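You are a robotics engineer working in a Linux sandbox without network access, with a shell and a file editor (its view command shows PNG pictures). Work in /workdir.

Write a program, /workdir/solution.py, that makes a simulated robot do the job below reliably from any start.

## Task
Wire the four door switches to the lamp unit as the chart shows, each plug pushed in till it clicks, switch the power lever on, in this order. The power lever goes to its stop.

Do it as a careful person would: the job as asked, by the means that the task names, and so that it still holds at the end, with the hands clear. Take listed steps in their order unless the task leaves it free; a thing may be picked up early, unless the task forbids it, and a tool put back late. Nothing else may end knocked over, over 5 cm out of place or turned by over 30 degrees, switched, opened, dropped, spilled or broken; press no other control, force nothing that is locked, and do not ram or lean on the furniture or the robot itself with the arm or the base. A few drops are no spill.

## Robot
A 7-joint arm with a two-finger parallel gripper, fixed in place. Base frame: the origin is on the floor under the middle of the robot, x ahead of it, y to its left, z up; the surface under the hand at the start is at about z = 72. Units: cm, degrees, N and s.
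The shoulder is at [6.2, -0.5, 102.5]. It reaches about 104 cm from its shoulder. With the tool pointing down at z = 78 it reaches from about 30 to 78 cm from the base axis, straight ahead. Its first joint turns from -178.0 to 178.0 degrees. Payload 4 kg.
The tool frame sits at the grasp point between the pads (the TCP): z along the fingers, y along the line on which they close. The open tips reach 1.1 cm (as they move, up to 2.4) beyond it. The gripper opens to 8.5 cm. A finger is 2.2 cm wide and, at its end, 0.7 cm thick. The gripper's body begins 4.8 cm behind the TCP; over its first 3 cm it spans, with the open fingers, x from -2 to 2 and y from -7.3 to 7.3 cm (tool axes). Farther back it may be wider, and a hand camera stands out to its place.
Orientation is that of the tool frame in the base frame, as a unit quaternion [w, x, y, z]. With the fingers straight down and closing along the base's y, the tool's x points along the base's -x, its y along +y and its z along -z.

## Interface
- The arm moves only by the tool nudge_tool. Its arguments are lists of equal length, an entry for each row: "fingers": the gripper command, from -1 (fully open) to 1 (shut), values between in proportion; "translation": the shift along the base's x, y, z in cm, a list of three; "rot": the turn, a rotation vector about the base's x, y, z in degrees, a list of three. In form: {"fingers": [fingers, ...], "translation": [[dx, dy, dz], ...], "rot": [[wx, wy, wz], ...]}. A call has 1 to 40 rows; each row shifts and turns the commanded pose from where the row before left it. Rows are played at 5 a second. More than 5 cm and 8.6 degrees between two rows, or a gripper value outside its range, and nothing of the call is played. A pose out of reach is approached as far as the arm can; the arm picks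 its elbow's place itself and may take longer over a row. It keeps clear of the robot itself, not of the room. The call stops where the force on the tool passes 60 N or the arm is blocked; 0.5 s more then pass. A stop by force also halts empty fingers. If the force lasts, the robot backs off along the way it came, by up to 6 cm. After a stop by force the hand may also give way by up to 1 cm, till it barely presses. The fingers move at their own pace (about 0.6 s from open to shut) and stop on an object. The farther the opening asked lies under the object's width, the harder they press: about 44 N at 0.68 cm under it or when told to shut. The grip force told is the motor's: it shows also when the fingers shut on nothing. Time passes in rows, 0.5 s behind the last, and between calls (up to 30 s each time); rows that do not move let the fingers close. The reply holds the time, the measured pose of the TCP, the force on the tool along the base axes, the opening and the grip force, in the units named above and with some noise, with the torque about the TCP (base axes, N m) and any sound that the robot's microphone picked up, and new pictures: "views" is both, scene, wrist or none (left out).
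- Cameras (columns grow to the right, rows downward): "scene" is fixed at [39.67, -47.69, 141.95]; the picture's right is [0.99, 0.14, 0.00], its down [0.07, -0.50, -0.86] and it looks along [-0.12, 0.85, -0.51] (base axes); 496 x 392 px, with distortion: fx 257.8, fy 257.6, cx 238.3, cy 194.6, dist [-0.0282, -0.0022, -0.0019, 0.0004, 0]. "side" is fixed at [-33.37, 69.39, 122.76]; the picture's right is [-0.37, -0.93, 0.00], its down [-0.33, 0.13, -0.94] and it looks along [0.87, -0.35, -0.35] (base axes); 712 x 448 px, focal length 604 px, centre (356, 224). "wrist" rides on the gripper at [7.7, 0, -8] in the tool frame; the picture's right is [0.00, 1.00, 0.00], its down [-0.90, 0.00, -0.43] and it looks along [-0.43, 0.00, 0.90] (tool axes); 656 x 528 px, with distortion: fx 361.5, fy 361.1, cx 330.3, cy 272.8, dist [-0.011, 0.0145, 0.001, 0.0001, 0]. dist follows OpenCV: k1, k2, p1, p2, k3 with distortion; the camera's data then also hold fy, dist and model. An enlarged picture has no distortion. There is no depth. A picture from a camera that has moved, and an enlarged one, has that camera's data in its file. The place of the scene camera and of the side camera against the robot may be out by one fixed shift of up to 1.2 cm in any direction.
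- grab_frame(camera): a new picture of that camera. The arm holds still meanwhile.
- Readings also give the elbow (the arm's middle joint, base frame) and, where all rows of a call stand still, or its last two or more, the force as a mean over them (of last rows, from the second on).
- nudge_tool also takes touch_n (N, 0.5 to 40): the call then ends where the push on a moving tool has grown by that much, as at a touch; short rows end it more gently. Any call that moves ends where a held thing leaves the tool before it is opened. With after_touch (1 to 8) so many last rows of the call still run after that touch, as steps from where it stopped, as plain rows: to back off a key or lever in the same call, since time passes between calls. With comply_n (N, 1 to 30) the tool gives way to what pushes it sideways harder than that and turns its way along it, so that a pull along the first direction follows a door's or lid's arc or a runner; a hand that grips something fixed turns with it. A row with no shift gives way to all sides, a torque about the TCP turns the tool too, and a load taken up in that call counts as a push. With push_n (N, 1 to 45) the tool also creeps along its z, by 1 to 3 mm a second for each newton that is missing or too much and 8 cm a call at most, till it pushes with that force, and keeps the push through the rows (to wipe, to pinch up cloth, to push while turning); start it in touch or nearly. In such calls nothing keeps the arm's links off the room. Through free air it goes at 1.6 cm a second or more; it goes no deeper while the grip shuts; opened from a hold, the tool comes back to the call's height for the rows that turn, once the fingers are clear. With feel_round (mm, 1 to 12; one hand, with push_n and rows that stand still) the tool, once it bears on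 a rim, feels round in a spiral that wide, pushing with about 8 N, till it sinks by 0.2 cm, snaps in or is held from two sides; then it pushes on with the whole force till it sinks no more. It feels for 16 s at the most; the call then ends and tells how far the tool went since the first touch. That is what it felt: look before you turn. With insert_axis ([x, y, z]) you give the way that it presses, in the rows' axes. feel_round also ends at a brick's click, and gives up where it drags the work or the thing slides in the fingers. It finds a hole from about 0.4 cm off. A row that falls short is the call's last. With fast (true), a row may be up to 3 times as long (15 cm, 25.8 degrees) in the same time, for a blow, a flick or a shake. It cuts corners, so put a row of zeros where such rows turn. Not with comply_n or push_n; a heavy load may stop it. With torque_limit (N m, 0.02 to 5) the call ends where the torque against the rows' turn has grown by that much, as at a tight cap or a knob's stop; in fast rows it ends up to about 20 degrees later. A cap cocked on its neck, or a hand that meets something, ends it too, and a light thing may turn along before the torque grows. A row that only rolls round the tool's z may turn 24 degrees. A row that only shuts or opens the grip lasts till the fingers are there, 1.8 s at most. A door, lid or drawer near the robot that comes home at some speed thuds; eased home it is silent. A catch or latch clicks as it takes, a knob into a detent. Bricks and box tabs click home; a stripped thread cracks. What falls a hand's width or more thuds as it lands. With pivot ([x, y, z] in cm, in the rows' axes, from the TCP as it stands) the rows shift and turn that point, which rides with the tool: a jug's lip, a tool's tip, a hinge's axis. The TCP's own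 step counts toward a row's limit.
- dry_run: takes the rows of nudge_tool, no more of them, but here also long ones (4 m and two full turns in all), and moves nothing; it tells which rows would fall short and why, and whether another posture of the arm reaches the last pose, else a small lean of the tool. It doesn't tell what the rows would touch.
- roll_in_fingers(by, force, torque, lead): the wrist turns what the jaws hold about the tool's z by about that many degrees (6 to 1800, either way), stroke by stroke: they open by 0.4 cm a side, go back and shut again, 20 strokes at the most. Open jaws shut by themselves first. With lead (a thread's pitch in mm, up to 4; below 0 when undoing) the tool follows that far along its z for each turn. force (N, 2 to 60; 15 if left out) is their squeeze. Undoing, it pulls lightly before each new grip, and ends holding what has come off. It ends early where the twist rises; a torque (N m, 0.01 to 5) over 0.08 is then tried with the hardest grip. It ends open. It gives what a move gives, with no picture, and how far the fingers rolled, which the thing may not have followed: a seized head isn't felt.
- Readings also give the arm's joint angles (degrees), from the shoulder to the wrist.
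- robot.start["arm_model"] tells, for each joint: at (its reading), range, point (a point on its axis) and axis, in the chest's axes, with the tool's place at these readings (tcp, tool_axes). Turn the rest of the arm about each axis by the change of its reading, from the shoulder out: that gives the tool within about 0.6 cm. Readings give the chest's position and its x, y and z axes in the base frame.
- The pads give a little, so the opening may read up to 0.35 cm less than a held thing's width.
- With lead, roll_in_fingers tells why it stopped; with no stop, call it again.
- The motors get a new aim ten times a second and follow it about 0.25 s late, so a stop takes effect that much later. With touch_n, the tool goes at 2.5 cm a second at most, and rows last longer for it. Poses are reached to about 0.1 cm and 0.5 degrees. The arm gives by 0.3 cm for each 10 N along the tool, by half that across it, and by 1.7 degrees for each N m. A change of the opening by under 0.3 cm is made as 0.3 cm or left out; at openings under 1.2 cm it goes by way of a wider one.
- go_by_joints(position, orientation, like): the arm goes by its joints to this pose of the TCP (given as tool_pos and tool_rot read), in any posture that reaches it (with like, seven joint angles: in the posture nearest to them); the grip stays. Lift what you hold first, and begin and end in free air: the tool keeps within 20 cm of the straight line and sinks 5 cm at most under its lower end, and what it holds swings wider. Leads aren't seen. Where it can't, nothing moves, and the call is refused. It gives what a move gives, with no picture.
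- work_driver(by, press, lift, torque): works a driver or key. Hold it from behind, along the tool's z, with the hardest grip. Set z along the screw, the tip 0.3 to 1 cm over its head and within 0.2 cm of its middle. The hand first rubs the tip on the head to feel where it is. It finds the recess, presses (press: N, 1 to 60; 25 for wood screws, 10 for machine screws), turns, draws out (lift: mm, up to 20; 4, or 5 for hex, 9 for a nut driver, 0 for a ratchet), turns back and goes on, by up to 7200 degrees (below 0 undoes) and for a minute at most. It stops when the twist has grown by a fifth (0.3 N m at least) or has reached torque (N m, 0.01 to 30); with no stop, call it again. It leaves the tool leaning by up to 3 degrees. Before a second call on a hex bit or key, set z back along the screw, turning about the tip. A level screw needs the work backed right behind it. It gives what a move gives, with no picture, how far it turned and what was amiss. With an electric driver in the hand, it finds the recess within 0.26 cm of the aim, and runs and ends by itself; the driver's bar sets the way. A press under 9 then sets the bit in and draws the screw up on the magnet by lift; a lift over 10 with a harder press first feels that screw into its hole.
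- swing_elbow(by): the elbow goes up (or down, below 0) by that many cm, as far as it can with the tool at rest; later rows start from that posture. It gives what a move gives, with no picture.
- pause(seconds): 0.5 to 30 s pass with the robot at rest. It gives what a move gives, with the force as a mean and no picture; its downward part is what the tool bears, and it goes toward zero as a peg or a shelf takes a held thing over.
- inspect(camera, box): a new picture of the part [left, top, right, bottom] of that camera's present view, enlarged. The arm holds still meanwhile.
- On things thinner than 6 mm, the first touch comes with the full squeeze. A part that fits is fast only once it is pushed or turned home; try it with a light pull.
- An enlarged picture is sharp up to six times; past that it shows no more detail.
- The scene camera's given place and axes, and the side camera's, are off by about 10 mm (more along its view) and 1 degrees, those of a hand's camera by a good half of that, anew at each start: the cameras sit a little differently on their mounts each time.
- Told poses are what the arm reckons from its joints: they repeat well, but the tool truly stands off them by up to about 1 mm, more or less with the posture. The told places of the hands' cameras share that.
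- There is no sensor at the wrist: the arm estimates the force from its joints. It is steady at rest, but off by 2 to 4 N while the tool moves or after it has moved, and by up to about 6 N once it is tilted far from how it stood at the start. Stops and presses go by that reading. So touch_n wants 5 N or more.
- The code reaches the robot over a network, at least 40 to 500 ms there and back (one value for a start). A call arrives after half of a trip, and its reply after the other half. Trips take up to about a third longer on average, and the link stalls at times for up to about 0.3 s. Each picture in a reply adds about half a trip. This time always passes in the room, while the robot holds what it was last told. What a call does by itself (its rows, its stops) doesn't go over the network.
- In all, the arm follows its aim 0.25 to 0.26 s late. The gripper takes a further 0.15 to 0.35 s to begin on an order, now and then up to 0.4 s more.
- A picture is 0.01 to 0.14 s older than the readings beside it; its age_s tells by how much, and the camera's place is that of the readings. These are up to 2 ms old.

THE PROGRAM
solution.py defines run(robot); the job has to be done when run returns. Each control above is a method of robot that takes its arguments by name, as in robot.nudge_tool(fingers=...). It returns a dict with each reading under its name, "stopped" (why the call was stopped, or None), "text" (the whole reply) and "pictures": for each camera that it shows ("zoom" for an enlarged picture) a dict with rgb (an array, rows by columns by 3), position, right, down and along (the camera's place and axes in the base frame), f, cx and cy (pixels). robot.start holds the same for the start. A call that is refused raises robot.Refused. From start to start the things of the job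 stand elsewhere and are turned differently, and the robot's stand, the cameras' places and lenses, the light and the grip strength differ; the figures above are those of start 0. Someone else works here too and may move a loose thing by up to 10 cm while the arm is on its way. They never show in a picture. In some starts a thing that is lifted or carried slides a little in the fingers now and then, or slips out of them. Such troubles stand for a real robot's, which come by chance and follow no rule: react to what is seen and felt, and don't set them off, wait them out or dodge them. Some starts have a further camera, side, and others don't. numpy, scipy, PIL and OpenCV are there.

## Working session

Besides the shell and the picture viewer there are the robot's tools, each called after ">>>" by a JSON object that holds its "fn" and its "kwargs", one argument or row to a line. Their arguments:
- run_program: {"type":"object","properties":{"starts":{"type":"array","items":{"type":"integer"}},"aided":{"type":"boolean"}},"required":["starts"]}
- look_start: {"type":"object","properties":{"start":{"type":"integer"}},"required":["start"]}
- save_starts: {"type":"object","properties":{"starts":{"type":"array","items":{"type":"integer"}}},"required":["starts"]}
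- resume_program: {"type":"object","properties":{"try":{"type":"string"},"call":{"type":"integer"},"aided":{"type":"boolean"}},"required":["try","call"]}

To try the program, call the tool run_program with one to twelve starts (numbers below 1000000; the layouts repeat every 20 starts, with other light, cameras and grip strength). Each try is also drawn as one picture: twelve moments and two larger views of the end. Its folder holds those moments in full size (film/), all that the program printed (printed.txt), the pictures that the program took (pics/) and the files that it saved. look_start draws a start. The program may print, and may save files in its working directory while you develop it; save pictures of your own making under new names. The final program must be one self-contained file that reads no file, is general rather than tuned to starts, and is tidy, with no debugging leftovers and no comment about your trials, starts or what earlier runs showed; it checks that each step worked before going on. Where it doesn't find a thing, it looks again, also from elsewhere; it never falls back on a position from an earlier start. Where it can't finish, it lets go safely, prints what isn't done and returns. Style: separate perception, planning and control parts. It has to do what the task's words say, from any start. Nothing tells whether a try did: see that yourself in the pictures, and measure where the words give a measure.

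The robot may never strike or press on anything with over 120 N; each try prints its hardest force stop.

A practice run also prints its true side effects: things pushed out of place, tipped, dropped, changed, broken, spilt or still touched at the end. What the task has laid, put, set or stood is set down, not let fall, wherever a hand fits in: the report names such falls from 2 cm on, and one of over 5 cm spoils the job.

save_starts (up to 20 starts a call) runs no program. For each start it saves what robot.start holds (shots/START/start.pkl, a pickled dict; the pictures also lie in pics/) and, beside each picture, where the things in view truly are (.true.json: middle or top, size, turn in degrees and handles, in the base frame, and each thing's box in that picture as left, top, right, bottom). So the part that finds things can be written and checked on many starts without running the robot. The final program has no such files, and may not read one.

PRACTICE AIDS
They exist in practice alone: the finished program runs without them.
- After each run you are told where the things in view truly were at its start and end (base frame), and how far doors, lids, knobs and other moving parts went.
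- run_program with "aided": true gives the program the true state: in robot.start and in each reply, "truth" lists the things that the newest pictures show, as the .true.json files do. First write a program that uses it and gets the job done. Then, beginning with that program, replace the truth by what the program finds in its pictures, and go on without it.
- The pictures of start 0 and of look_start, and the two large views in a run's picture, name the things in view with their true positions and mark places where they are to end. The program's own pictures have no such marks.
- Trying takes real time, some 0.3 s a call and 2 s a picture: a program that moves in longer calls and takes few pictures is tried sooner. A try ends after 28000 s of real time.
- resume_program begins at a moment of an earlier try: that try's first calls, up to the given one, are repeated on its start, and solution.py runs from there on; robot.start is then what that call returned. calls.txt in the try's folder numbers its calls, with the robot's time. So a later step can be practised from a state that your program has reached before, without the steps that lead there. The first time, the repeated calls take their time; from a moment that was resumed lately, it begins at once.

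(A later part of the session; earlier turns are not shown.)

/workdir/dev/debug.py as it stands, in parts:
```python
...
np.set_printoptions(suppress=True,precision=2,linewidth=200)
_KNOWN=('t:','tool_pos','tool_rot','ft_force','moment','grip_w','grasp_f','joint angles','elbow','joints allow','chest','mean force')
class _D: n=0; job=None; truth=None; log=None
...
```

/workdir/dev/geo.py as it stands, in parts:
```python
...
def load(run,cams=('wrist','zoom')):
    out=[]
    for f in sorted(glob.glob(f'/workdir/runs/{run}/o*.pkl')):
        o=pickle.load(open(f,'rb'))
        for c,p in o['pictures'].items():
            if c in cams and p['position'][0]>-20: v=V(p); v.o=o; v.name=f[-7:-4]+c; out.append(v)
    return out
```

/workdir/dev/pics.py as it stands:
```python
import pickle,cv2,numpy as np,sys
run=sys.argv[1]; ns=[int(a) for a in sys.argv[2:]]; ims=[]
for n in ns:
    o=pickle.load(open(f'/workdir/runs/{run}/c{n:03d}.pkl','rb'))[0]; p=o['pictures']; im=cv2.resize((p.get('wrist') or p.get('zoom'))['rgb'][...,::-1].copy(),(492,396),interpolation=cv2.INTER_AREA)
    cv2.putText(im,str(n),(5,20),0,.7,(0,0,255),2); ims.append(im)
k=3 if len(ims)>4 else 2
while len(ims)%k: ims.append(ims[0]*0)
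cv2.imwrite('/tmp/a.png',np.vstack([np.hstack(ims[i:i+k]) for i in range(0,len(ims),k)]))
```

```bash
cd /workdir/runs/014_start21; n=$(grep -n "push_home False" log.txt | head -1 | cut -d: -f1); sed -n "$((n-9)),$((n+16))p" log.txt | cut -c1-210; grep -n "passed\|60 N\|blocked\|change_elbow" log.txt | cut -c1-220
```

```text
= carry True 
   57 inspect 
= check_hold Hold([-0.38  0.    2.51] p7.4) | true w[-20.11  -1.25   4.13] 0/90h1.4 w[-5.97 -9.02  3.33] 0/93h1.6
  58 t173.4 nudge12 [-5.95 -4.15  6.22] y-0 p10.2 r0 F[1 0 3] w1.6 q78 38 35 123 -56 24 -134  
  59 t174.8 nudge1 [-6.02 -3.65  6.4 ] y-0 p10.2 r0 F[ 1 -1  1] w1.6 q78 38 36 122 -55 25 -136  
  60 t176.0 nudge1 [-6.05 -3.65  6.28] y-0 p10.7 r-0 F[1 0 2] w1.6 q79 38 36 122 -55 24 -135  
  61 t178.8 nudge17 [-6.08 -3.13  6.29] y-0 p10.7 r-0 F[ 0 -1  0] w1.6 q79 38 36 121 -55 25 -136 {'touch_n': 7} ['stopped in row 9: the force on the tool changed by as much a']
  62 t189.0 nudge4 [-6.1  -2.1   7.02] y0 p1.0 r0 F[  0 -11   1] w1.6 q80 44 44 109 -43 44 -147 {'push_n': 24, 'feel_round': 6} ['the tool went since the first touch: [0.72, 0.74, 0.76]', 'stopped in row 4: it 
  63 t194.9 nudge27 [-6.09 -1.13  6.7 ] y0 p-2.6 r-0 F[ 0 -6  1] w1.6 q79 47 44 103 -41 50 -150 {'touch_n': 38} ['stopped in row 24: the force on the tool changed by as much ']
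= push_home False 
  64 t197.3 nudge7 [-6.1  -3.01  6.63] y0 p-2.9 r-0 F[0 1 0] w1.6 q80 45 44 107 -41 48 -149  
  65 t199.6 nudge7 [-6.01 -4.16  6.3 ] y-0 p10.4 r-0 F[ 2 -1  0] w1.6 q80 38 38 123 -58 25 -133  
  66 t200.9 nudge1 [-6.02 -3.75  6.35] y0 p10.3 r-0 F[ 0 -1 -1] w1.6 q80 38 38 122 -57 26 -133  
  67 t202.1 nudge1 [-6.03 -3.67  6.33] y0 p10.4 r-0 F[ 0 -1 -2] w1.6 q80 38 38 122 -57 26 -133  
  68 t206.3 nudge17 [-6.11 -2.2   6.27] y0 p10.0 r0 F[-1 -3  0] w1.6 q80 40 39 119 -56 29 -135 {'touch_n': 7} ['stopped in row 16: the force on the tool changed by as much ']
  69 t212.0 nudge27 [-6.11 -1.4   6.16] y-0 p7.2 r0 F[ 0 -4  1] w1.6 q80 42 42 114 -52 35 -139 {'touch_n': 38} ['stopped in row 24: the force on the tool changed by as much ']
= push_home False 
  70 t214.4 nudge7 [-6.12 -3.27  6.11] y-0 p7.5 r0 F[0 1 0] w1.6 q80 41 41 118 -53 32 -137  
  71 t216.8 nudge7 [-6.01 -8.27  8.6 ] y0 p10.3 r-0 F[1 0 1] w1.6 q84 32 41 129 -54 24 -134  
> lay_out  white Hold([-0.27 -0.    2.19] p10.4) Plug([  5.25 -15.63   0.65] y-96 p0.0 m0.97)
> carry  Hold([-0.27 -0.    2.19] p10.4) [11.6 -8.   0. ] -75.00
  72 t224.1 nudge25 [-5.99 -8.16  5.56] y-58 p10.6 r-0 F[ 1 -2  0] w1.6 q104 103 119 124 -86 111 -175 {'touch_n': 14} ['out of reach, approached as far as the arm can: row 11 (row ']
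= carry False 
> put_down  white Hold([-0.27 -0.    2.19] p10.4)
  73 t225.8 nudge8 [-6.08 -8.3   4.79] y-58 p10.4 r0 F[0 1 1] w1.6 q105 102 116 125 -86 108 -176 {'touch_n': 7} ['out of reach, approached as far as the arm can: row 3 (row 3']
  74 t227.7 nudge3 [-6.08 -8.3   4.79] y-58 p10.4 r0 F[0 1 1] w3.01 q105 102 116 125 -86 108 -176  
389:> change_elbow 
394:= change_elbow None 
486:  295 t881.4 nudge5 [ 1.79 -1.31  7.29] y0 p5.2 r0 F[-1 -2  0] w2.85 q-2 79 -90 110 84 84 117  ['stops so far: 1, the hardest at 60 N', 'stopped in row 4: the force on the tool passed its limit at ']
488:  296 t883.2 nudge3 [ 1.77 -1.24 15.07] y0 p5.7 r0 F[ 2 -2  0] w2.85 q-2 72 -97 106 75 89 120  ['stops so far: 1, the hardest at 60 N']
489:  297 t886.5 nudge11 [-35.42   6.06  23.1 ] y0 p-5.1 r0 F[0 0 0] w8.51 q60 69 -85 40 68 106 122  ['stops so far: 1, the hardest at 60 N']
490:  298 t887.7 nudge1 [-35.4    6.07  23.12] y0 p-5.0 r0 F[0 0 0] w8.51 q60 69 -85 41 68 106 122 {'views': 'wrist'} ['stops so far: 1, the hardest at 60 N']
493:  299 t891.7 nudge8 [-17.1  -12.33  23.58] y-0 p-9.8 r0 F[1 1 0] w8.51 q24 63 -101 98 52 97 98  ['stops so far: 1, the hardest at 60 N']
494:  300 t892.9 nudge1 [-17.12 -12.32  23.56] y-0 p-9.9 r0 F[ 1  1 -1] w8.51 q24 63 -101 98 52 97 98 {'views': 'wrist'} ['stops so far: 1, the hardest at 60 N']
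497:  301 t897.6 nudge7 [-19.97  -7.24  14.98] y32 p14.9 r-0 F[ 1 -2  2] w1.73 q23 72 -100 118 83 84 114  ['stops so far: 1, the hardest at 60 N']
498:  302 t898.8 nudge1 [-19.95  -7.29  15.  ] y32 p14.9 r-0 F[ 1 -2  2] w1.73 q23 72 -100 118 83 84 114 {'views': 'wrist'} ['stops so far: 1, the hardest at 60 N']
501:  303 t901.5 nudge7 [-27.44 -10.89  23.56] y-0 p-9.8 r0 F[ 0  1 -1] w8.51 q40 64 -96 86 54 98 94  ['stops so far: 1, the hardest at 60 N']
502:  304 t902.6 nudge1 [-27.44 -10.88  23.53] y-0 p-9.7 r0 F[ 0  1 -1] w8.51 q40 64 -96 86 54 98 95 {'views': 'wrist'} ['stops so far: 1, the hardest at 60 N']
505:  305 t905.9 nudge4 [-17.39 -12.89  23.45] y-0 p-10.1 r-0 F[-1 -1  0] w8.51 q25 64 -102 99 52 98 96  ['stops so far: 1, the hardest at 60 N']
506:  306 t907.1 nudge1 [-17.42 -12.88  23.45] y-0 p-10.1 r-0 F[-1 -1  0] w8.51 q25 64 -102 98 52 98 96 {'views': 'wrist'} ['stops so far: 1, the hardest at 60 N']
509:  307 t912.2 nudge10 [-17.25  -8.87  14.94] y62 p-0.1 r0 F[-1 -1  1] w1.68 q26 76 -103 108 72 98 151  ['stops so far: 1, the hardest at 60 N']
510:  308 t913.5 nudge1 [-17.26  -8.87  14.96] y62 p-0.2 r0 F[-1 -1  1] w1.68 q26 76 -103 108 72 98 151 {'views': 'wrist'} ['stops so far: 1, the hardest at 60 N']
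513:  309 t916.8 nudge10 [-27.41 -10.72  23.59] y0 p-9.8 r0 F[2 0 0] w8.48 q40 63 -95 86 53 97 96  ['stops so far: 1, the hardest at 60 N']
514:  310 t918.0 nudge1 [-27.39 -10.72  23.57] y0 p-9.8 r0 F[2 0 0] w8.48 q40 63 -95 86 53 97 96 {'views': 'wrist'} ['stops so far: 1, the hardest at 60 N']
517:  311 t921.2 nudge4 [-17.45 -12.91  23.46] y0 p-10.1 r0 F[-1  0  1] w8.51 q24 62 -100 99 51 96 98  ['stops so far: 1, the hardest at 60 N']
518:  312 t922.5 nudge1 [-17.48 -12.9   23.45] y0 p-10.1 r0 F[-1  0  1] w8.51 q24 62 -100 98 51 96 97 {'views': 'wrist'} ['stops so far: 1, the hardest at 60 N']
521:  313 t927.7 nudge10 [-14.59 -10.13  15.  ] y64 p-0.2 r0 F[0 0 2] w1.68 q21 75 -103 112 71 96 152  ['stops so far: 1, the hardest at 60 N']
522:  314 t928.8 nudge1 [-14.59 -10.12  15.02] y63 p-0.2 r-0 F[ 0 -1  2] w1.68 q22 75 -103 112 71 96 152 {'views': 'wrist'} ['stops so far: 1, the hardest at 60 N']
524:  315 t930.3 nudge1 [-14.57 -10.12  15.02] y64 p0.3 r0 F[0 0 2] w1.73 q21 75 -104 112 71 96 153  ['stops so far: 1, the hardest at 60 N']
525:  316 t931.9 nudge3 [-14.59 -10.1    8.19] y64 p0.1 r-0 F[0 0 2] w1.68 q22 82 -97 116 80 93 150  ['stops so far: 1, the hardest at 60 N']
526:  317 t934.6 nudge5 [-14.58 -10.11   3.84] y64 p0.1 r-0 F[ 1 -1  3] w1.68 q22 86 -92 118 86 90 149 {'touch_n': 12} ['stops so far: 1, the hardest at 60 N']
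527:  318 t937.0 nudge7 [-14.59 -10.03   2.37] y63 p-0.1 r0 F[0 1 4] w1.68 q22 87 -91 117 87 89 149 {'touch_n': 7} ['stops so far: 1, the hardest at 60 N']
529:  319 t938.2 nudge1 [-14.59 -10.03   2.37] y63 p-0.1 r0 F[0 1 2] w1.68 q22 87 -91 117 87 89 149  ['stops so far: 1, the hardest at 60 N']
530:  320 t940.3 nudge3 [-14.59 -10.04   2.37] y63 p-0.1 r0 F[0 1 1] w0.32 q22 87 -91 117 87 89 149  ['stops so far: 1, the hardest at 60 N']
531:  321 t943.1 nudge9 [-10.74 -14.71   2.94] y63 p-0.4 r0 F[0 0 2] w0.32 q16 87 -92 128 86 90 144  ['heard: pop', 'stops so far: 1, the hardest at 60 N']
532:  322 t945.1 nudge3 [-10.75 -14.71   2.95] y63 p-0.4 r0 F[1 0 2] w1.73 q16 87 -92 128 86 90 144  ['stops so far: 1, the hardest at 60 N']
533:  323 t947.6 nudge7 [-10.7  -14.73  15.04] y63 p-0.4 r0 F[ 0  1 -2] w1.73 q15 74 -106 122 67 95 148  ['stops so far: 1, the hardest at 60 N']
535:  324 t950.6 nudge10 [-27.47 -10.87  23.5 ] y0 p-9.7 r-0 F[ 0  0 -2] w8.48 q40 60 -91 86 50 94 98  ['stops so far: 1, the hardest at 60 N']
536:  325 t951.9 nudge1 [-27.45 -10.87  23.48] y0 p-9.8 r-0 F[ 0  0 -1] w8.48 q40 60 -91 86 51 94 98 {'views': 'wrist'} ['stops so far: 1, the hardest at 60 N']
540:  326 t955.6 nudge8 [-18.12  -8.78  14.98] y40 p9.7 r0 F[0 0 0] w3.01 q20 69 -98 117 75 82 126  ['stops so far: 1, the hardest at 60 N']
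541:  327 t956.9 nudge1 [-18.13  -8.77  15.  ] y40 p9.7 r0 F[0 0 0] w3.01 q20 69 -98 117 75 82 126 {'views': 'wrist'} ['stops so far: 1, the hardest at 60 N']
544:  328 t958.6 nudge2 [-18.02  -8.88   9.07] y41 p10.1 r-0 F[ 2 -1  1] w3.01 q21 74 -92 121 84 78 123  ['stops so far: 1, the hardest at 60 N']
545:  329 t961.4 nudge5 [-18.08  -8.95   4.76] y41 p10.1 r0 F[2 0 1] w3.01 q22 79 -87 122 91 76 121 {'touch_n': 12} ['stops so far: 1, the hardest at 60 N']
546:  330 t963.8 nudge7 [-18.09  -8.88   3.08] y41 p10.0 r-0 F[0 0 2] w3.01 q22 80 -85 123 93 75 120 {'touch_n': 7} ['stops so far: 1, the hardest at 60 N']
548:  331 t965.8 nudge3 [-18.1   -8.89   3.06] y41 p10.0 r-0 F[0 0 2] w1.6 q22 80 -85 123 93 75 120  ['stops so far: 1, the hardest at 60 N']
553:  333 t971.2 nudge11 [-15.92  -9.74   5.92] y0 p10.0 r0 F[0 1 2] w1.6 q24 74 -85 125 89 79 76 {'touch_n': 14} ['stops so far: 1, the hardest at 60 N']
557:  335 t975.6 nudge12 [-16.    -4.24   6.61] y-0 p9.9 r-0 F[ 0 -1  2] w1.6 q24 74 -85 115 88 80 86  ['stops so far: 1, the hardest at 60 N']
558:  336 t976.7 nudge1 [-15.99  -3.78   6.68] y0 p10.1 r0 F[ 0 -2  1] w1.6 q23 75 -85 114 88 80 88  ['stops so far: 1, the hardest at 60 N']
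559:  337 t977.9 nudge1 [-16.01  -3.78   6.57] y-0 p10.1 r-0 F[ 1 -3  0] w1.6 q24 74 -85 114 88 80 87  ['stops so far: 1, the hardest at 60 N']
560:  338 t981.8 nudge17 [-16.12  -2.68   6.55] y0 p9.8 r-0 F[ 0 -2 -1] w1.6 q24 75 -85 112 88 80 90 {'touch_n': 7} ['stops so far: 1, the hardest at 60 N', 'stopped in row 15: the force on the tool changed by as much ']
561:  339 t988.2 nudge27 [-16.11  -1.84   6.64] y-0 p5.7 r-0 F[  6 -31  10] w1.6 q24 75 -84 106 82 80 96 {'touch_n': 38} ['heard: snap', 'stops so far: 1, the hardest at 60 N']
563:  340 t990.1 nudge3 [-16.45  -1.34   6.55] y0 p6.3 r0 F[  4 -29   9] w2.85 q24 75 -84 106 83 80 96  ['stops so far: 1, the hardest at 60 N']
564:  341 t992.1 nudge5 [-16.03   1.17  15.02] y-0 p10.1 r0 F[1 1 0] w2.8 q23 68 -91 101 78 85 100  ['stops so far: 1, the hardest at 60 N']
566:  342 t994.9 nudge9 [12.41  8.06 23.51] y0 p-10.0 r0 F[0 0 0] w8.48 q9 66 -85 54 64 109 160  ['stops so far: 1, the hardest at 60 N']
567:  343 t996.1 nudge1 [12.41  8.06 23.5 ] y0 p-10.0 r-0 F[ 0 -1  0] w8.48 q9 66 -85 54 64 109 160 {'views': 'wrist'} ['stops so far: 1, the hardest at 60 N']
571:  344 t999.5 nudge5 [ 7.82 18.83 14.97] y-8 p4.9 r-0 F[-1 -1  0] w3.04 q14 72 -82 57 74 89 148  ['stops so far: 1, the hardest at 60 N']
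572:  345 t1000.6 nudge1 [ 7.85 18.84 15.  ] y-8 p5.0 r-0 F[-1 -1  1] w3.04 q14 72 -82 57 74 89 147 {'views': 'wrist'} ['stops so far: 1, the hardest at 60 N']
575:  346 t1002.6 nudge3 [ 7.99 18.76  8.56] y-11 p4.9 r0 F[-1  0  2] w3.04 q13 77 -79 61 77 83 142  ['stops so far: 1, the hardest at 60 N']
576:  347 t1005.2 nudge5 [ 7.93 18.74  4.31] y-11 p4.9 r0 F[1 0 2] w3.04 q12 80 -77 62 78 79 140 {'touch_n': 12} ['stops so far: 1, the hardest at 60 N']
577:  348 t1007.6 nudge7 [ 7.94 18.73  2.61] y-11 p4.8 r0 F[1 0 2] w3.04 q12 82 -77 63 80 78 140 {'touch_n': 7} ['stops so far: 1, the hardest at 60 N']
579:  349 t1009.8 nudge3 [ 7.93 18.74  2.64] y-11 p4.8 r0 F[1 0 2] w1.6 q12 82 -77 63 80 78 140  ['stops so far: 1, the hardest at 60 N']
584:  351 t1016.6 nudge40 [13.35 17.74  5.47] y18 p5.0 r0 F[0 0 1] w1.6 q7 89 -97 61 92 92 175 {'touch_n': 14} ['out of reach, approached as far as the arm can: row 14 (row ', 'stops so far: 1, the hardest at 60 N']
589:  353 t1020.0 nudge8 [13.37 17.77  3.93] y18 p5.0 r0 F[1 1 2] w1.6 q6 90 -96 61 92 90 175 {'touch_n': 7} ['stops so far: 1, the hardest at 60 N', 'stopped in row 7: the force on the tool changed by as much a']
590:  354 t1022.1 nudge3 [13.38 17.77  3.93] y18 p5.0 r0 F[1 1 1] w3.01 q6 90 -96 61 92 90 175  ['stops so far: 1, the hardest at 60 N']
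591:  355 t1023.7 nudge6 [13.52 17.74  7.69] y18 p5.2 r0 F[ 1 -1  0] w3.01 q7 86 -96 60 90 92 176  ['out of reach, approached as far as the arm can: row 3 (row 3', 'stops so far: 1, the hardest at 60 N']
594:  356 t1024.9 nudge3 [13.59 17.6   9.39] y17 p5.1 r0 F[ 2 -2  0] w3.01 q7 88 -103 60 95 97 176  ['out of reach, approached as far as the arm can: row 1 (row 1', 'stops so far: 1, the hardest at 60 N']
595:  357 t1027.1 nudge6 [12.41  8.19 23.59] y0 p-9.8 r-0 F[1 1 0] w8.51 q9 66 -86 55 65 110 160  ['stops so far: 1, the hardest at 60 N']
596:  358 t1028.3 nudge1 [12.41  8.19 23.55] y0 p-9.8 r-0 F[1 1 0] w8.51 q9 66 -86 54 65 110 160 {'views': 'wrist'} ['stops so far: 1, the hardest at 60 N']
597:  359 t1032.0 nudge7 [-11.05  12.16  23.58] y-0 p-10.2 r-0 F[ 1  1 -2] w8.51 q36 66 -77 42 59 108 146  ['stops so far: 1, the hardest at 60 N']
598:  360 t1033.2 nudge1 [-11.03  12.15  23.54] y-0 p-10.2 r-0 F[ 1  0 -2] w8.51 q36 66 -77 42 59 108 146 {'views': 'wrist'} ['stops so far: 1, the hardest at 60 N']
602:  361 t1037.4 nudge8 [12.6  17.94 14.95] y-12 p5.1 r-0 F[0 1 0] w3.01 q10 70 -77 57 69 86 148  ['stops so far: 1, the hardest at 60 N']
603:  362 t1038.7 nudge1 [12.57 17.94 14.95] y-12 p5.1 r-0 F[0 1 0] w3.01 q10 70 -77 57 69 86 148 {'views': 'wrist'} ['stops so far: 1, the hardest at 60 N']
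607:  363 t1041.0 nudge5 [12.4   8.15 23.64] y0 p-10.0 r0 F[1 1 1] w8.51 q9 64 -80 54 60 107 162  ['stops so far: 1, the hardest at 60 N']
608:  364 t1042.2 nudge1 [12.41  8.16 23.51] y0 p-10.2 r-0 F[1 2 1] w8.51 q9 64 -80 54 60 107 162 {'views': 'wrist'} ['stops so far: 1, the hardest at 60 N']
609:  365 t1046.1 nudge7 [-11.04  12.12  23.5 ] y-0 p-10.0 r0 F[ 1 -1  1] w8.51 q36 66 -78 42 59 108 145  ['stops so far: 1, the hardest at 60 N']
610:  366 t1047.3 nudge1 [-11.02  12.12  23.52] y-0 p-10.0 r0 F[ 1 -1  1] w8.51 q36 66 -78 43 59 108 145 {'views': 'wrist'} ['stops so far: 1, the hardest at 60 N']
614:  367 t1052.1 nudge8 [12.55 17.92 14.99] y-12 p5.0 r-0 F[ 2 -1  1] w2.96 q10 70 -76 57 69 86 148  ['stops so far: 1, the hardest at 60 N']
615:  368 t1053.3 nudge1 [12.54 17.94 15.03] y-12 p5.0 r-0 F[ 2 -1  1] w2.96 q10 70 -76 57 69 86 148 {'views': 'wrist'} ['stops so far: 1, the hardest at 60 N']
619:  369 t1055.7 nudge5 [12.32  8.15 23.53] y-0 p-9.6 r0 F[0 0 0] w8.51 q9 64 -80 55 60 106 161  ['stops so far: 1, the hardest at 60 N']
620:  370 t1056.9 nudge1 [12.31  8.16 23.49] y-0 p-9.7 r0 F[ 0 -1  0] w8.51 q9 64 -80 55 60 106 161 {'views': 'wrist'} ['stops so far: 1, the hardest at 60 N']
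621:  371 t1061.3 nudge7 [-10.99  12.23  23.43] y-0 p-10.0 r-0 F[ 0  0 -1] w8.51 q36 66 -77 42 59 108 146  ['stops so far: 1, the hardest at 60 N']
622:  372 t1062.5 nudge1 [-10.97  12.22  23.44] y-0 p-10.0 r-0 F[ 0  0 -1] w8.51 q36 66 -77 42 58 108 146 {'views': 'wrist'} ['stops so far: 1, the hardest at 60 N']
625:  373 t1067.0 nudge7 [10.98  7.68 23.55] y-0 p-10.0 r0 F[-1 -1  0] w8.51 q9 64 -81 56 60 106 159  ['stops so far: 1, the hardest at 60 N']
626:  374 t1068.2 nudge1 [10.93  7.7  23.55] y-0 p-10.0 r-0 F[-1 -1  0] w8.51 q9 64 -81 56 60 106 159 {'views': 'wrist'} ['stops so far: 1, the hardest at 60 N']
629:  375 t1073.7 nudge4 [11.85 14.08 14.97] y2 p-0.0 r-0 F[ 1 -2  1] w1.68 q8 70 -79 61 68 91 160  ['stops so far: 1, the hardest at 60 N']
630:  376 t1074.9 nudge1 [11.85 14.08 14.97] y2 p-0.0 r-0 F[ 2 -2  1] w1.68 q8 70 -79 61 68 91 160 {'views': 'wrist'} ['stops so far: 1, the hardest at 60 N']
632:  377 t1076.3 nudge1 [11.97 14.1  14.98] y-1 p-0.1 r0 F[ 1 -1  1] w1.68 q8 70 -79 60 67 90 158  ['stops so far: 1, the hardest at 60 N']
633:  378 t1077.9 nudge3 [12.01 14.1   8.22] y-1 p-0.1 r-0 F[ 1 -1  1] w1.68 q7 75 -76 65 71 85 155  ['stops so far: 1, the hardest at 60 N']
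634:  379 t1080.7 nudge5 [11.92 14.1   3.8 ] y-1 p-0.1 r-0 F[ 0 -1  4] w1.68 q7 78 -74 66 73 80 154 {'touch_n': 12} ['stops so far: 1, the hardest at 60 N']
635:  380 t1083.1 nudge7 [11.95 14.13  2.6 ] y-1 p0.2 r0 F[-1 -1  7] w1.73 q6 80 -74 67 74 80 154 {'touch_n': 7} ['stops so far: 1, the hardest at 60 N']
637:  381 t1084.3 nudge1 [11.94 14.14  2.6 ] y-1 p0.2 r0 F[ 0 -2  7] w1.68 q7 80 -74 66 74 80 154  ['stops so far: 1, the hardest at 60 N']
638:  382 t1086.3 nudge3 [11.62 14.11  2.61] y-1 p0.3 r1 F[-2 -1  7] w0.4 q7 80 -74 67 74 79 154  ['stops so far: 1, the hardest at 60 N']
639:  383 t1088.9 nudge8 [ 8.   13.32  2.93] y-1 p0.2 r0 F[2 0 2] w0.4 q9 79 -74 71 74 79 148  ['stops so far: 1, the hardest at 60 N']
640:  384 t1090.8 nudge3 [ 8.03 13.38  2.97] y-1 p0.2 r0 F[ 1 -1  1] w1.68 q9 79 -74 70 74 79 148  ['stops so far: 1, the hardest at 60 N']
641:  385 t1093.2 nudge7 [ 8.07 13.35 15.05] y-1 p0.2 r0 F[1 0 0] w1.68 q9 69 -79 65 66 89 152  ['stops so far: 1, the hardest at 60 N']
643:  386 t1095.0 nudge4 [12.41  8.11 23.51] y-0 p-9.7 r0 F[-1  2  0] w8.48 q8 64 -81 55 60 107 161  ['stops so far: 1, the hardest at 60 N']
644:  387 t1096.2 nudge1 [12.38  8.13 23.48] y-0 p-9.8 r0 F[-1  2  0] w8.48 q9 64 -81 55 60 107 161 {'views': 'wrist'} ['stops so far: 1, the hardest at 60 N']
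645:  388 t1100.1 nudge7 [-11.02  12.16  23.4 ] y-0 p-10.3 r-0 F[2 0 0] w8.48 q36 66 -77 42 59 108 146  ['stops so far: 1, the hardest at 60 N']
646:  389 t1101.3 nudge1 [-10.98  12.15  23.43] y-0 p-10.2 r-0 F[2 0 0] w8.48 q36 66 -77 42 59 108 146 {'views': 'wrist'} ['stops so far: 1, the hardest at 60 N']
649:  390 t1105.7 nudge6 [ 8.3   6.91 23.56] y0 p-9.9 r0 F[0 0 1] w8.48 q10 63 -81 60 58 105 155  ['stops so far: 1, the hardest at 60 N']
650:  391 t1106.8 nudge1 [ 8.27  6.92 23.53] y0 p-9.9 r0 F[0 0 1] w8.48 q10 63 -81 60 58 105 155 {'views': 'wrist'} ['stops so far: 1, the hardest at 60 N']
653:  392 t1112.0 nudge4 [ 8.08 13.32 14.97] y4 p-0.1 r-0 F[ 0 -1  0] w1.73 q10 70 -79 65 67 90 156  ['stops so far: 1, the hardest at 60 N']
654:  393 t1113.2 nudge1 [ 8.07 13.3  15.02] y4 p-0.1 r-0 F[ 0 -1  0] w1.73 q10 70 -79 65 67 90 156 {'views': 'wrist'} ['stops so far: 1, the hardest at 60 N']
656:  394 t1114.8 nudge1 [ 8.26 13.28 15.  ] y6 p0.0 r0 F[-1  0 -1] w1.73 q9 70 -80 65 67 90 159  ['stops so far: 1, the hardest at 60 N']
657:  395 t1116.3 nudge3 [ 8.13 13.23  8.15] y7 p-0.1 r0 F[-1  0  3] w1.73 q9 75 -78 69 72 84 157  ['stops so far: 1, the hardest at 60 N']
658:  396 t1119.0 nudge5 [ 8.16 13.27  3.87] y6 p-0.1 r0 F[1 1 2] w1.73 q9 78 -75 70 73 80 156 {'touch_n': 12} ['stops so far: 1, the hardest at 60 N']
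659:  397 t1121.5 nudge7 [ 8.19 13.27  2.4 ] y6 p0.3 r0 F[ 1 -2  5] w1.73 q8 80 -75 71 75 79 155 {'touch_n': 7} ['stops so far: 1, the hardest at 60 N']
661:  398 t1122.7 nudge1 [ 8.19 13.28  2.4 ] y6 p0.3 r0 F[ 1 -2  4] w1.73 q8 80 -75 71 75 79 155  ['stops so far: 1, the hardest at 60 N']
662:  399 t1124.6 nudge3 [ 8.18 13.29  2.39] y6 p0.3 r0 F[ 1 -1  4] w0.29 q8 80 -75 71 75 79 155  ['stops so far: 1, the hardest at 60 N']
663:  400 t1127.2 nudge8 [ 4.65 11.27  2.95] y6 p0.3 r0 F[1 1 2] w0.29 q9 78 -75 77 75 78 148  ['stops so far: 1, the hardest at 60 N']
664:  401 t1129.2 nudge3 [ 4.67 11.27  2.94] y6 p0.3 r0 F[1 1 2] w1.73 q9 78 -75 77 75 78 148  ['stops so far: 1, the hardest at 60 N']
665:  402 t1131.6 nudge7 [ 4.68 11.24 14.96] y6 p0.3 r0 F[1 0 1] w1.68 q9 68 -80 72 67 88 152  ['stops so far: 1, the hardest at 60 N']
667:  403 t1133.3 nudge4 [12.44  8.13 23.5 ] y0 p-9.9 r0 F[0 0 1] w8.48 q9 64 -80 54 60 107 162  ['stops so far: 1, the hardest at 60 N']
668:  404 t1134.5 nudge1 [12.4   8.14 23.52] y0 p-10.0 r0 F[0 0 1] w8.48 q9 64 -80 54 60 107 162 {'views': 'wrist'} ['stops so far: 1, the hardest at 60 N']
671:  405 t1137.7 nudge3 [ 6.46  5.29 23.54] y-0 p-9.9 r-0 F[1 0 1] w8.48 q9 62 -82 66 57 104 150  ['stops so far: 1, the hardest at 60 N']
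672:  406 t1138.9 nudge1 [ 6.49  5.3  23.52] y-0 p-9.9 r-0 F[1 0 1] w8.48 q9 62 -82 66 57 104 150 {'views': 'wrist'} ['stops so far: 1, the hardest at 60 N']
675:  407 t1144.3 nudge15 [ 7.88  6.72 20.18] y36 p-3.2 r-0 F[0 1 0] w1.73 q8 81 -113 75 87 117 175  ['out of reach, approached as far as the arm can: row 6 (row 6', 'stops so far: 1, the hardest at 60 N']
676:> change_elbow 
677:  408 t1145.5 nudge7 [ 7.75  6.56 22.1 ] y35 p-3.0 r-1 F[0 0 1] w1.73 q8 79 -113 74 85 118 175  ['out of reach, approached as far as the arm can: row 1 (row 1', 'stops so far: 1, the hardest at 60 N']
678:  409 t1160.9 go_by0 [ -0.89 -10.5   34.06] y0 p0.2 r-0 F[4 1 0] w1.73 q-7 15 -66 96 -166 -78 -16  ['stops so far: 1, the hardest at 60 N']
679:= change_elbow None 
680:  410 t1164.9 nudge15 [10.49  9.16 14.87] y95 p7.8 r0 F[1 1 1] w1.73 q1 63 -70 71 -130 -80 76  ['stops so far: 1, the hardest at 60 N']
681:  411 t1166.1 nudge1 [10.51  9.15 14.9 ] y94 p7.7 r0 F[1 1 1] w1.73 q1 63 -70 71 -130 -80 76 {'views': 'wrist'} ['stops so far: 1, the hardest at 60 N']
683:  412 t1167.6 nudge1 [10.42  9.15 15.11] y95 p8.2 r-0 F[0 0 0] w1.73 q1 63 -70 72 -130 -79 76  ['stops so far: 1, the hardest at 60 N']
684:  413 t1169.1 nudge3 [10.49  9.18  8.23] y95 p7.9 r0 F[ 0 -1  2] w1.73 q1 68 -66 75 -126 -73 74  ['stops so far: 1, the hardest at 60 N']
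685:  414 t1171.8 nudge5 [10.44  9.17  3.99] y95 p7.9 r0 F[ 2 -2  2] w1.73 q1 72 -64 76 -124 -69 73 {'touch_n': 12} ['stops so far: 1, the hardest at 60 N']
686:  415 t1174.2 nudge7 [10.42  9.21  2.5 ] y95 p8.0 r-0 F[ 2 -1  5] w1.73 q1 73 -64 77 -122 -67 73 {'touch_n': 7} ['stops so far: 1, the hardest at 60 N']
688:  416 t1175.4 nudge1 [10.42  9.21  2.5 ] y95 p8.0 r-0 F[ 2 -1  4] w1.73 q1 73 -64 77 -122 -67 73  ['stops so far: 1, the hardest at 60 N']
689:  417 t1177.4 nudge3 [10.44  9.19  2.47] y95 p7.9 r-0 F[ 2 -1  4] w0.29 q1 73 -64 77 -122 -67 73  ['stops so far: 1, the hardest at 60 N']
690:  418 t1182.0 nudge18 [26.34 11.92  3.  ] y95 p8.0 r-0 F[ 0 -1  3] w0.29 q-3 78 -64 52 -124 -79 98  ['stops so far: 1, the hardest at 60 N']
691:  419 t1184.0 nudge3 [26.3  11.93  3.01] y95 p8.0 r-0 F[ 0 -1  3] w1.68 q-3 78 -64 52 -124 -79 98  ['stops so far: 1, the hardest at 60 N']
692:  420 t1186.3 nudge6 [26.26 11.95 15.08] y95 p8.0 r-0 F[0 0 0] w1.68 q-1 70 -68 45 -128 -91 100  ['stops so far: 1, the hardest at 60 N']
694:  421 t1190.3 nudge15 [12.43  8.18 23.44] y-0 p-9.8 r-0 F[ 0 -1  1] w8.51 q14 53 -49 55 -144 -95 -8  ['stops so far: 1, the hardest at 60 N']
695:  422 t1191.5 nudge1 [12.43  8.18 23.41] y0 p-9.8 r-0 F[ 0 -1  1] w8.51 q14 53 -49 55 -144 -95 -8 {'views': 'wrist'} ['stops so far: 1, the hardest at 60 N']
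698:  423 t1194.8 nudge3 [18.31  6.87 23.53] y-0 p-10.4 r0 F[ 0 -2  1] w8.51 q9 54 -49 53 -143 -96 -1  ['stops so far: 1, the hardest at 60 N']
699:  424 t1196.0 nudge1 [18.29  6.86 23.56] y0 p-10.3 r0 F[ 0 -2  1] w8.51 q9 54 -49 53 -143 -96 -1 {'views': 'wrist'} ['stops so far: 1, the hardest at 60 N']
702:  425 t1203.5 nudge18 [18.16 11.12 14.94] y-117 p15.2 r0 F[0 0 1] w1.68 q26 52 -18 61 -151 -76 -120  ['stops so far: 1, the hardest at 60 N']
703:  426 t1204.6 nudge1 [18.17 11.11 15.  ] y-117 p15.2 r0 F[0 0 1] w1.68 q26 52 -18 61 -151 -76 -119 {'views': 'wrist'} ['stops so far: 1, the hardest at 60 N']
705:  427 t1206.1 nudge1 [18.32 11.14 15.06] y-121 p14.7 r-0 F[-1  0  1] w1.68 q26 53 -17 59 -152 -77 -121  ['stops so far: 1, the hardest at 60 N']
706:  428 t1207.7 nudge3 [18.19 10.95  8.27] y-121 p15.2 r0 F[ 2 -1  2] w1.68 q26 57 -16 64 -150 -69 -125  ['stops so far: 1, the hardest at 60 N']
707:  429 t1210.4 nudge5 [18.26 11.14  4.04] y-121 p15.2 r0 F[1 1 1] w1.68 q27 61 -16 65 -149 -65 -126 {'touch_n': 12} ['stops so far: 1, the hardest at 60 N']
708:  430 t1213.1 nudge7 [18.26 11.16  2.91] y-120 p14.7 r-0 F[-1  0  2] w1.68 q27 62 -14 65 -150 -63 -126 {'touch_n': 7} ['stops so far: 1, the hardest at 60 N', 'stopped in row 7: the force on the tool changed by as mu
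710:  431 t1214.3 nudge1 [18.25 11.13  2.97] y-120 p14.7 r-0 F[-1  0  1] w1.68 q27 62 -14 65 -150 -63 -126  ['stops so far: 1, the hardest at 60 N']
711:  432 t1216.2 nudge3 [18.25 11.13  3.  ] y-120 p14.7 r-0 F[-1  0  1] w0.0 q27 62 -14 65 -150 -63 -126  ['stops so far: 1, the hardest at 60 N']
712:  433 t1218.2 nudge3 [18.25 11.1   3.02] y-120 p14.7 r-0 F[-1  0  1] w1.68 q27 62 -14 65 -150 -63 -126  ['stops so far: 1, the hardest at 60 N']
713:  434 t1220.5 nudge6 [18.24 11.16 14.97] y-121 p14.7 r-0 F[1 0 0] w1.68 q26 53 -17 60 -152 -76 -121  ['stops so far: 1, the hardest at 60 N']
715:  435 t1225.1 nudge18 [12.35  8.13 23.43] y0 p-10.0 r0 F[ 0  0 -1] w8.51 q14 54 -51 55 -143 -96 -8  ['stops so far: 1, the hardest at 60 N']
716:  436 t1226.2 nudge1 [12.36  8.14 23.43] y-0 p-10.0 r0 F[ 0  0 -1] w8.51 q14 54 -51 55 -143 -96 -8 {'views': 'wrist'} ['stops so far: 1, the hardest at 60 N']
719:  437 t1229.8 nudge3 [18.48  6.59 23.51] y0 p-9.9 r-0 F[0 0 1] w8.51 q8 54 -51 54 -142 -96 -2  ['stops so far: 1, the hardest at 60 N']
720:  438 t1231.0 nudge1 [18.47  6.6  23.51] y1 p-9.9 r-0 F[0 0 1] w8.51 q8 54 -51 54 -142 -96 -2 {'views': 'wrist'} ['stops so far: 1, the hardest at 60 N']
723:  439 t1237.9 nudge13 [21.52 11.37 14.99] y-82 p0.3 r0 F[0 0 0] w1.73 q10 54 -33 62 -152 -72 -77  ['stops so far: 1, the hardest at 60 N']
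724:  440 t1239.1 nudge1 [21.52 11.36 15.01] y-82 p0.2 r0 F[0 0 0] w1.73 q10 54 -33 62 -152 -71 -77 {'views': 'wrist'} ['stops so far: 1, the hardest at 60 N']
726:  441 t1240.6 nudge1 [21.46 11.23 15.03] y-79 p-0.3 r-0 F[1 1 1] w1.73 q9 54 -34 61 -152 -73 -74  ['stops so far: 1, the hardest at 60 N']
727:  442 t1242.3 nudge3 [21.5  11.24  8.19] y-79 p0.2 r0 F[-1 -1  1] w1.73 q9 58 -32 66 -150 -64 -76  ['stops so far: 1, the hardest at 60 N']
728:  443 t1245.0 nudge5 [21.57 11.27  3.86] y-79 p0.3 r0 F[0 0 2] w1.73 q10 62 -31 67 -148 -59 -77 {'touch_n': 12} ['stops so far: 1, the hardest at 60 N']
729:  444 t1247.4 nudge7 [21.45 11.27  2.59] y-79 p-0.1 r0 F[ 0 -2  6] w1.73 q10 63 -31 67 -148 -58 -77 {'touch_n': 7} ['stops so far: 1, the hardest at 60 N']
731:  445 t1248.8 nudge1 [21.45 11.27  2.59] y-79 p-0.1 r0 F[ 0 -2  6] w1.73 q10 63 -31 67 -148 -58 -77  ['stops so far: 1, the hardest at 60 N']
732:  446 t1250.8 nudge3 [21.57 11.06  2.58] y-79 p-0.1 r-0 F[ 0 -4  5] w0.45 q10 63 -30 67 -148 -58 -78  ['stops so far: 1, the hardest at 60 N']
733:  447 t1254.2 nudge12 [30.28 12.76  2.91] y-79 p-0.3 r0 F[0 0 2] w0.4 q6 69 -32 51 -148 -67 -66  ['stops so far: 1, the hardest at 60 N']
734:  448 t1256.1 nudge3 [30.3  12.77  2.98] y-79 p-0.1 r0 F[0 0 2] w1.73 q6 69 -32 51 -148 -67 -66  ['stops so far: 1, the hardest at 60 N']
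735:  449 t1258.6 nudge7 [30.27 12.79 15.02] y-79 p-0.1 r0 F[ 1 -2 -2] w1.73 q7 61 -33 44 -151 -80 -63  ['stops so far: 1, the hardest at 60 N']
```

View /workdir/runs/014_start21/film.png

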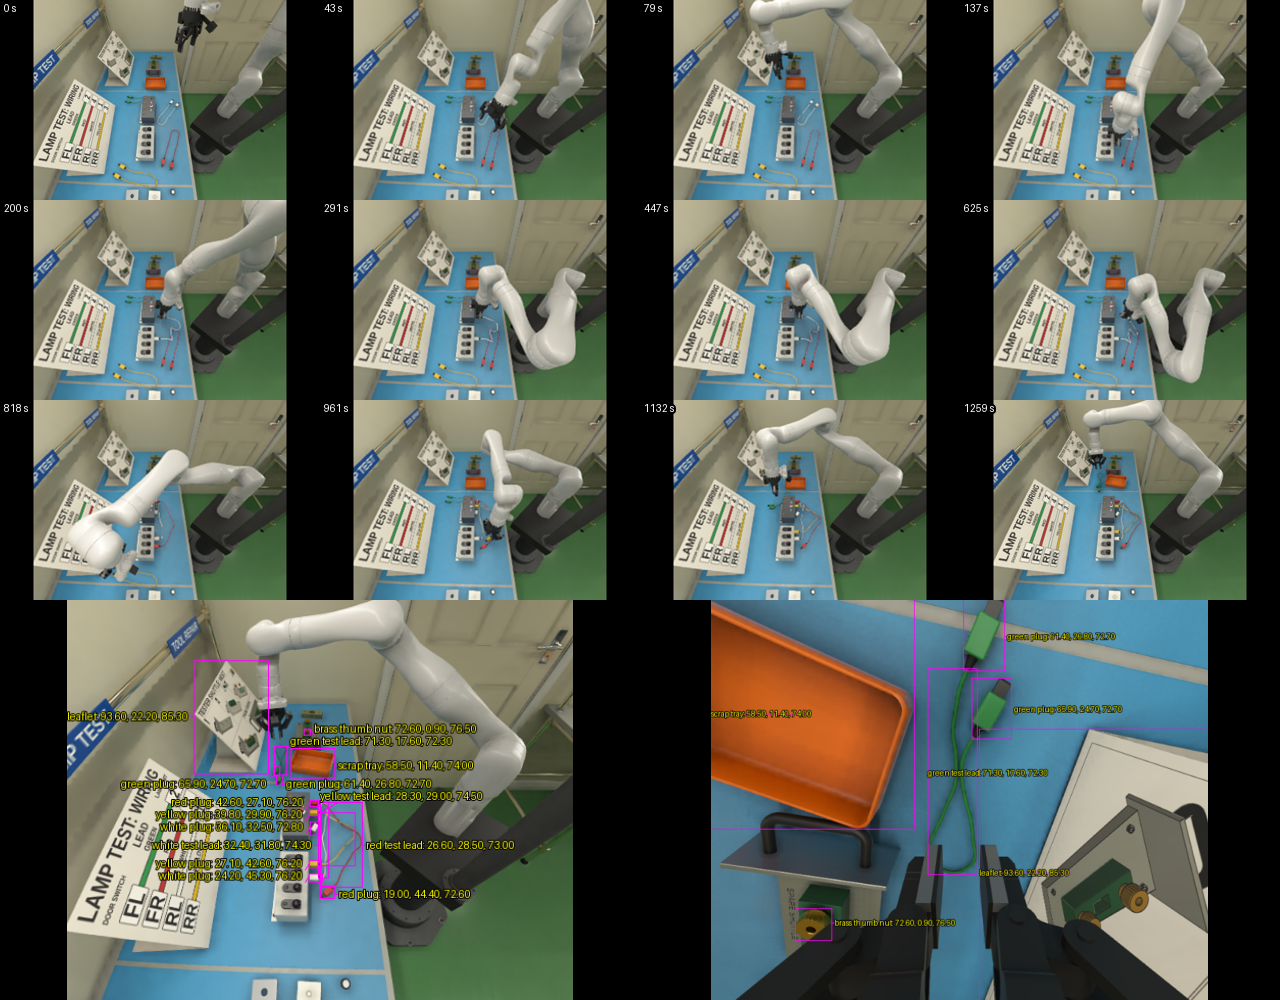

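```bash
cd /workdir; sed -i "s/'chest','mean force')/'chest','mean force','stops so')/" dev/debug.py; python3 - <<'E'
import pickle,numpy as np
s=pickle.load(open('shots/1/start.pkl','rb')); m=s['arm_model']; print(m if len(str(m))<1800 else str(m)[:1800]); print(s['chest position'] if 'chest position' in s else [k for k in s])
E
grep -v "^[=>]" runs/014_start21/log.txt | sed -n 31,57p | awk '{print $1,$3,$4,$5,$6,$7,$8,$9}' FS=' ' >/dev/null; grep -v "^[=>]" runs/014_start21/log.txt | sed -n 32,57p | sed 's/F\[[^]]*\]//; s/{.*//; s/ t[0-9.]* / /' | cut -c1-100
```

```text
{'at': [67.18, 20.08, 2.56, 79.33, -0.9, 80.68, 115.48], 'range': [[-175.0, 175.0], [-126.0, 126.0], [-175.0, 175.0], [2.0, 145.0], [-175.0, 175.0], [-117.0, 117.0], [-175.0, 175.0]], 'point': [[6.0, 0.0, -12.84], [6.5, -0.21, 0.0], [9.88, 6.2, 19.76], [12.11, 13.13, 39.51], [20.34, 31.98, 36.09], [24.81, 41.43, 34.37], [24.78, 41.42, 17.62]], 'axis': [[0.0, 0.0, 1.0], [-0.9217, 0.3879, 0.0], [-0.1332, -0.3165, -0.9392], [-0.9045, 0.4261, -0.0153], [-0.4227, -0.8914, 0.1633], [-0.9035, 0.4285, 0.0002], [0.0007, 0.0011, 1.0]], 'slides': [False, False, False, False, False, False, False], 'tcp': [24.77, 41.41, 3.42], 'tool_axes': [[-1.0, -0.0019, 0.0007], [-0.0019, 1.0, -0.0011], [-0.0007, -0.0011, -1.0]]}
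[0.01, -0.02, 102.5]
  30 nudge7 [  4.41 -10.85  23.45] y0 p-10.0 r0  w8.51 q0 29 -55 101 -157 -73 -17  
  31 nudge1 [  4.41 -10.85  23.44] y0 p-10.1 r0  w8.51 q0 29 -55 101 -157 -74 -17 
  32 nudge19 [  7.46 -11.37  15.06] y-124 p10.2 r-0  w3.04 q27 25 -16 114 -159 -49 -136  
  33 nudge1 [  7.47 -11.37  15.08] y-124 p10.3 r-0  w3.04 q27 25 -16 114 -159 -49 -136 
  34 nudge3 [  7.55 -11.37   8.67] y-125 p9.9 r0  w3.04 q30 32 -13 118 -154 -38 -142  
  35 nudge5 [  7.58 -11.29   4.32] y-125 p9.9 r0  w3.04 q32 38 -9 120 -151 -31 -146 
  36 nudge7 [  7.64 -11.3    2.73] y-125 p10.2 r-0  w3.04 q33 40 -8 120 -150 -29 -147 
  37 nudge3 [  7.64 -11.27   2.67] y-125 p10.2 r-0  w1.6 q33 40 -8 120 -150 -29 -147  
   38 inspect 
  39 nudge39 [-20.03  -9.64   5.57] y-0 p10.1 r0  w1.6 q53 40 -33 122 -116 -30 -92 
   40 inspect 
  41 nudge12 [-20.06  -4.19   6.19] y0 p10.0 r-0  w1.6 q48 44 -37 112 -122 -35 -80  
  42 nudge1 [-19.96  -3.68   6.23] y0 p10.0 r-0  w1.6 q48 44 -37 112 -122 -36 -79  
  43 nudge17 [-20.09  -2.47   6.23] y0 p10.0 r0  w1.6 q47 45 -38 109 -123 -37 -76 
  44 nudge27 [-20.1   -1.4    6.09] y0 p7.2 r-0  w1.6 q45 48 -40 104 -127 -42 -70 
  45 nudge3 [-20.1   -1.4    5.99] y0 p7.1 r-0  w2.75 q45 48 -40 104 -127 -42 -70  
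  46 nudge5 [-20.08  -1.38  15.07] y0 p7.3 r-0  w2.8 q40 40 -48 100 -137 -53 -61  
  47 nudge8 [  4.38 -10.82  23.5 ] y-0 p-10.0 r0  w8.51 q-3 32 -61 101 -154 -75 -21  
  48 nudge1 [  4.36 -10.8   23.48] y0 p-10.1 r0  w8.51 q-3 32 -61 101 -154 -75 -21 
  49 nudge15 [  4.57 -15.53  14.92] y-96 p10.4 r-0  w2.96 q22 20 -29 126 -150 -43 -124  
  50 nudge1 [  4.58 -15.52  14.95] y-96 p10.3 r-0  w2.96 q22 20 -29 126 -150 -43 -124 
  51 nudge3 [  4.44 -15.68   8.68] y-98 p9.9 r0  w2.96 q29 28 -21 130 -140 -31 -136  
  52 nudge5 [  4.58 -15.72   4.35] y-98 p9.9 r0  w2.96 q34 35 -14 132 -129 -23 -147 
  53 nudge7 [  4.58 -15.64   2.77] y-98 p9.9 r0  w2.96 q37 37 -10 133 -126 -20 -150 
  54 nudge3 [  4.56 -15.66   2.75] y-98 p10.4 r0  w1.6 q38 37 -9 133 -125 -20 -151  
   55 inspect 
```

```bash
cd /workdir; ls runs/014_start21/c*.pkl | sed -n 16,30p | xargs -n1 basename | tr '\n' ' '; python3 dev/pics.py 014_start21 48 50 57 77 79 86 2>&1 | tail -1
```

```text
c038.pkl c040.pkl c048.pkl c050.pkl c055.pkl c057.pkl c077.pkl c079.pkl c084.pkl c086.pkl c105.pkl c107.pkl c112.pkl c114.pkl c134.pkl 
```

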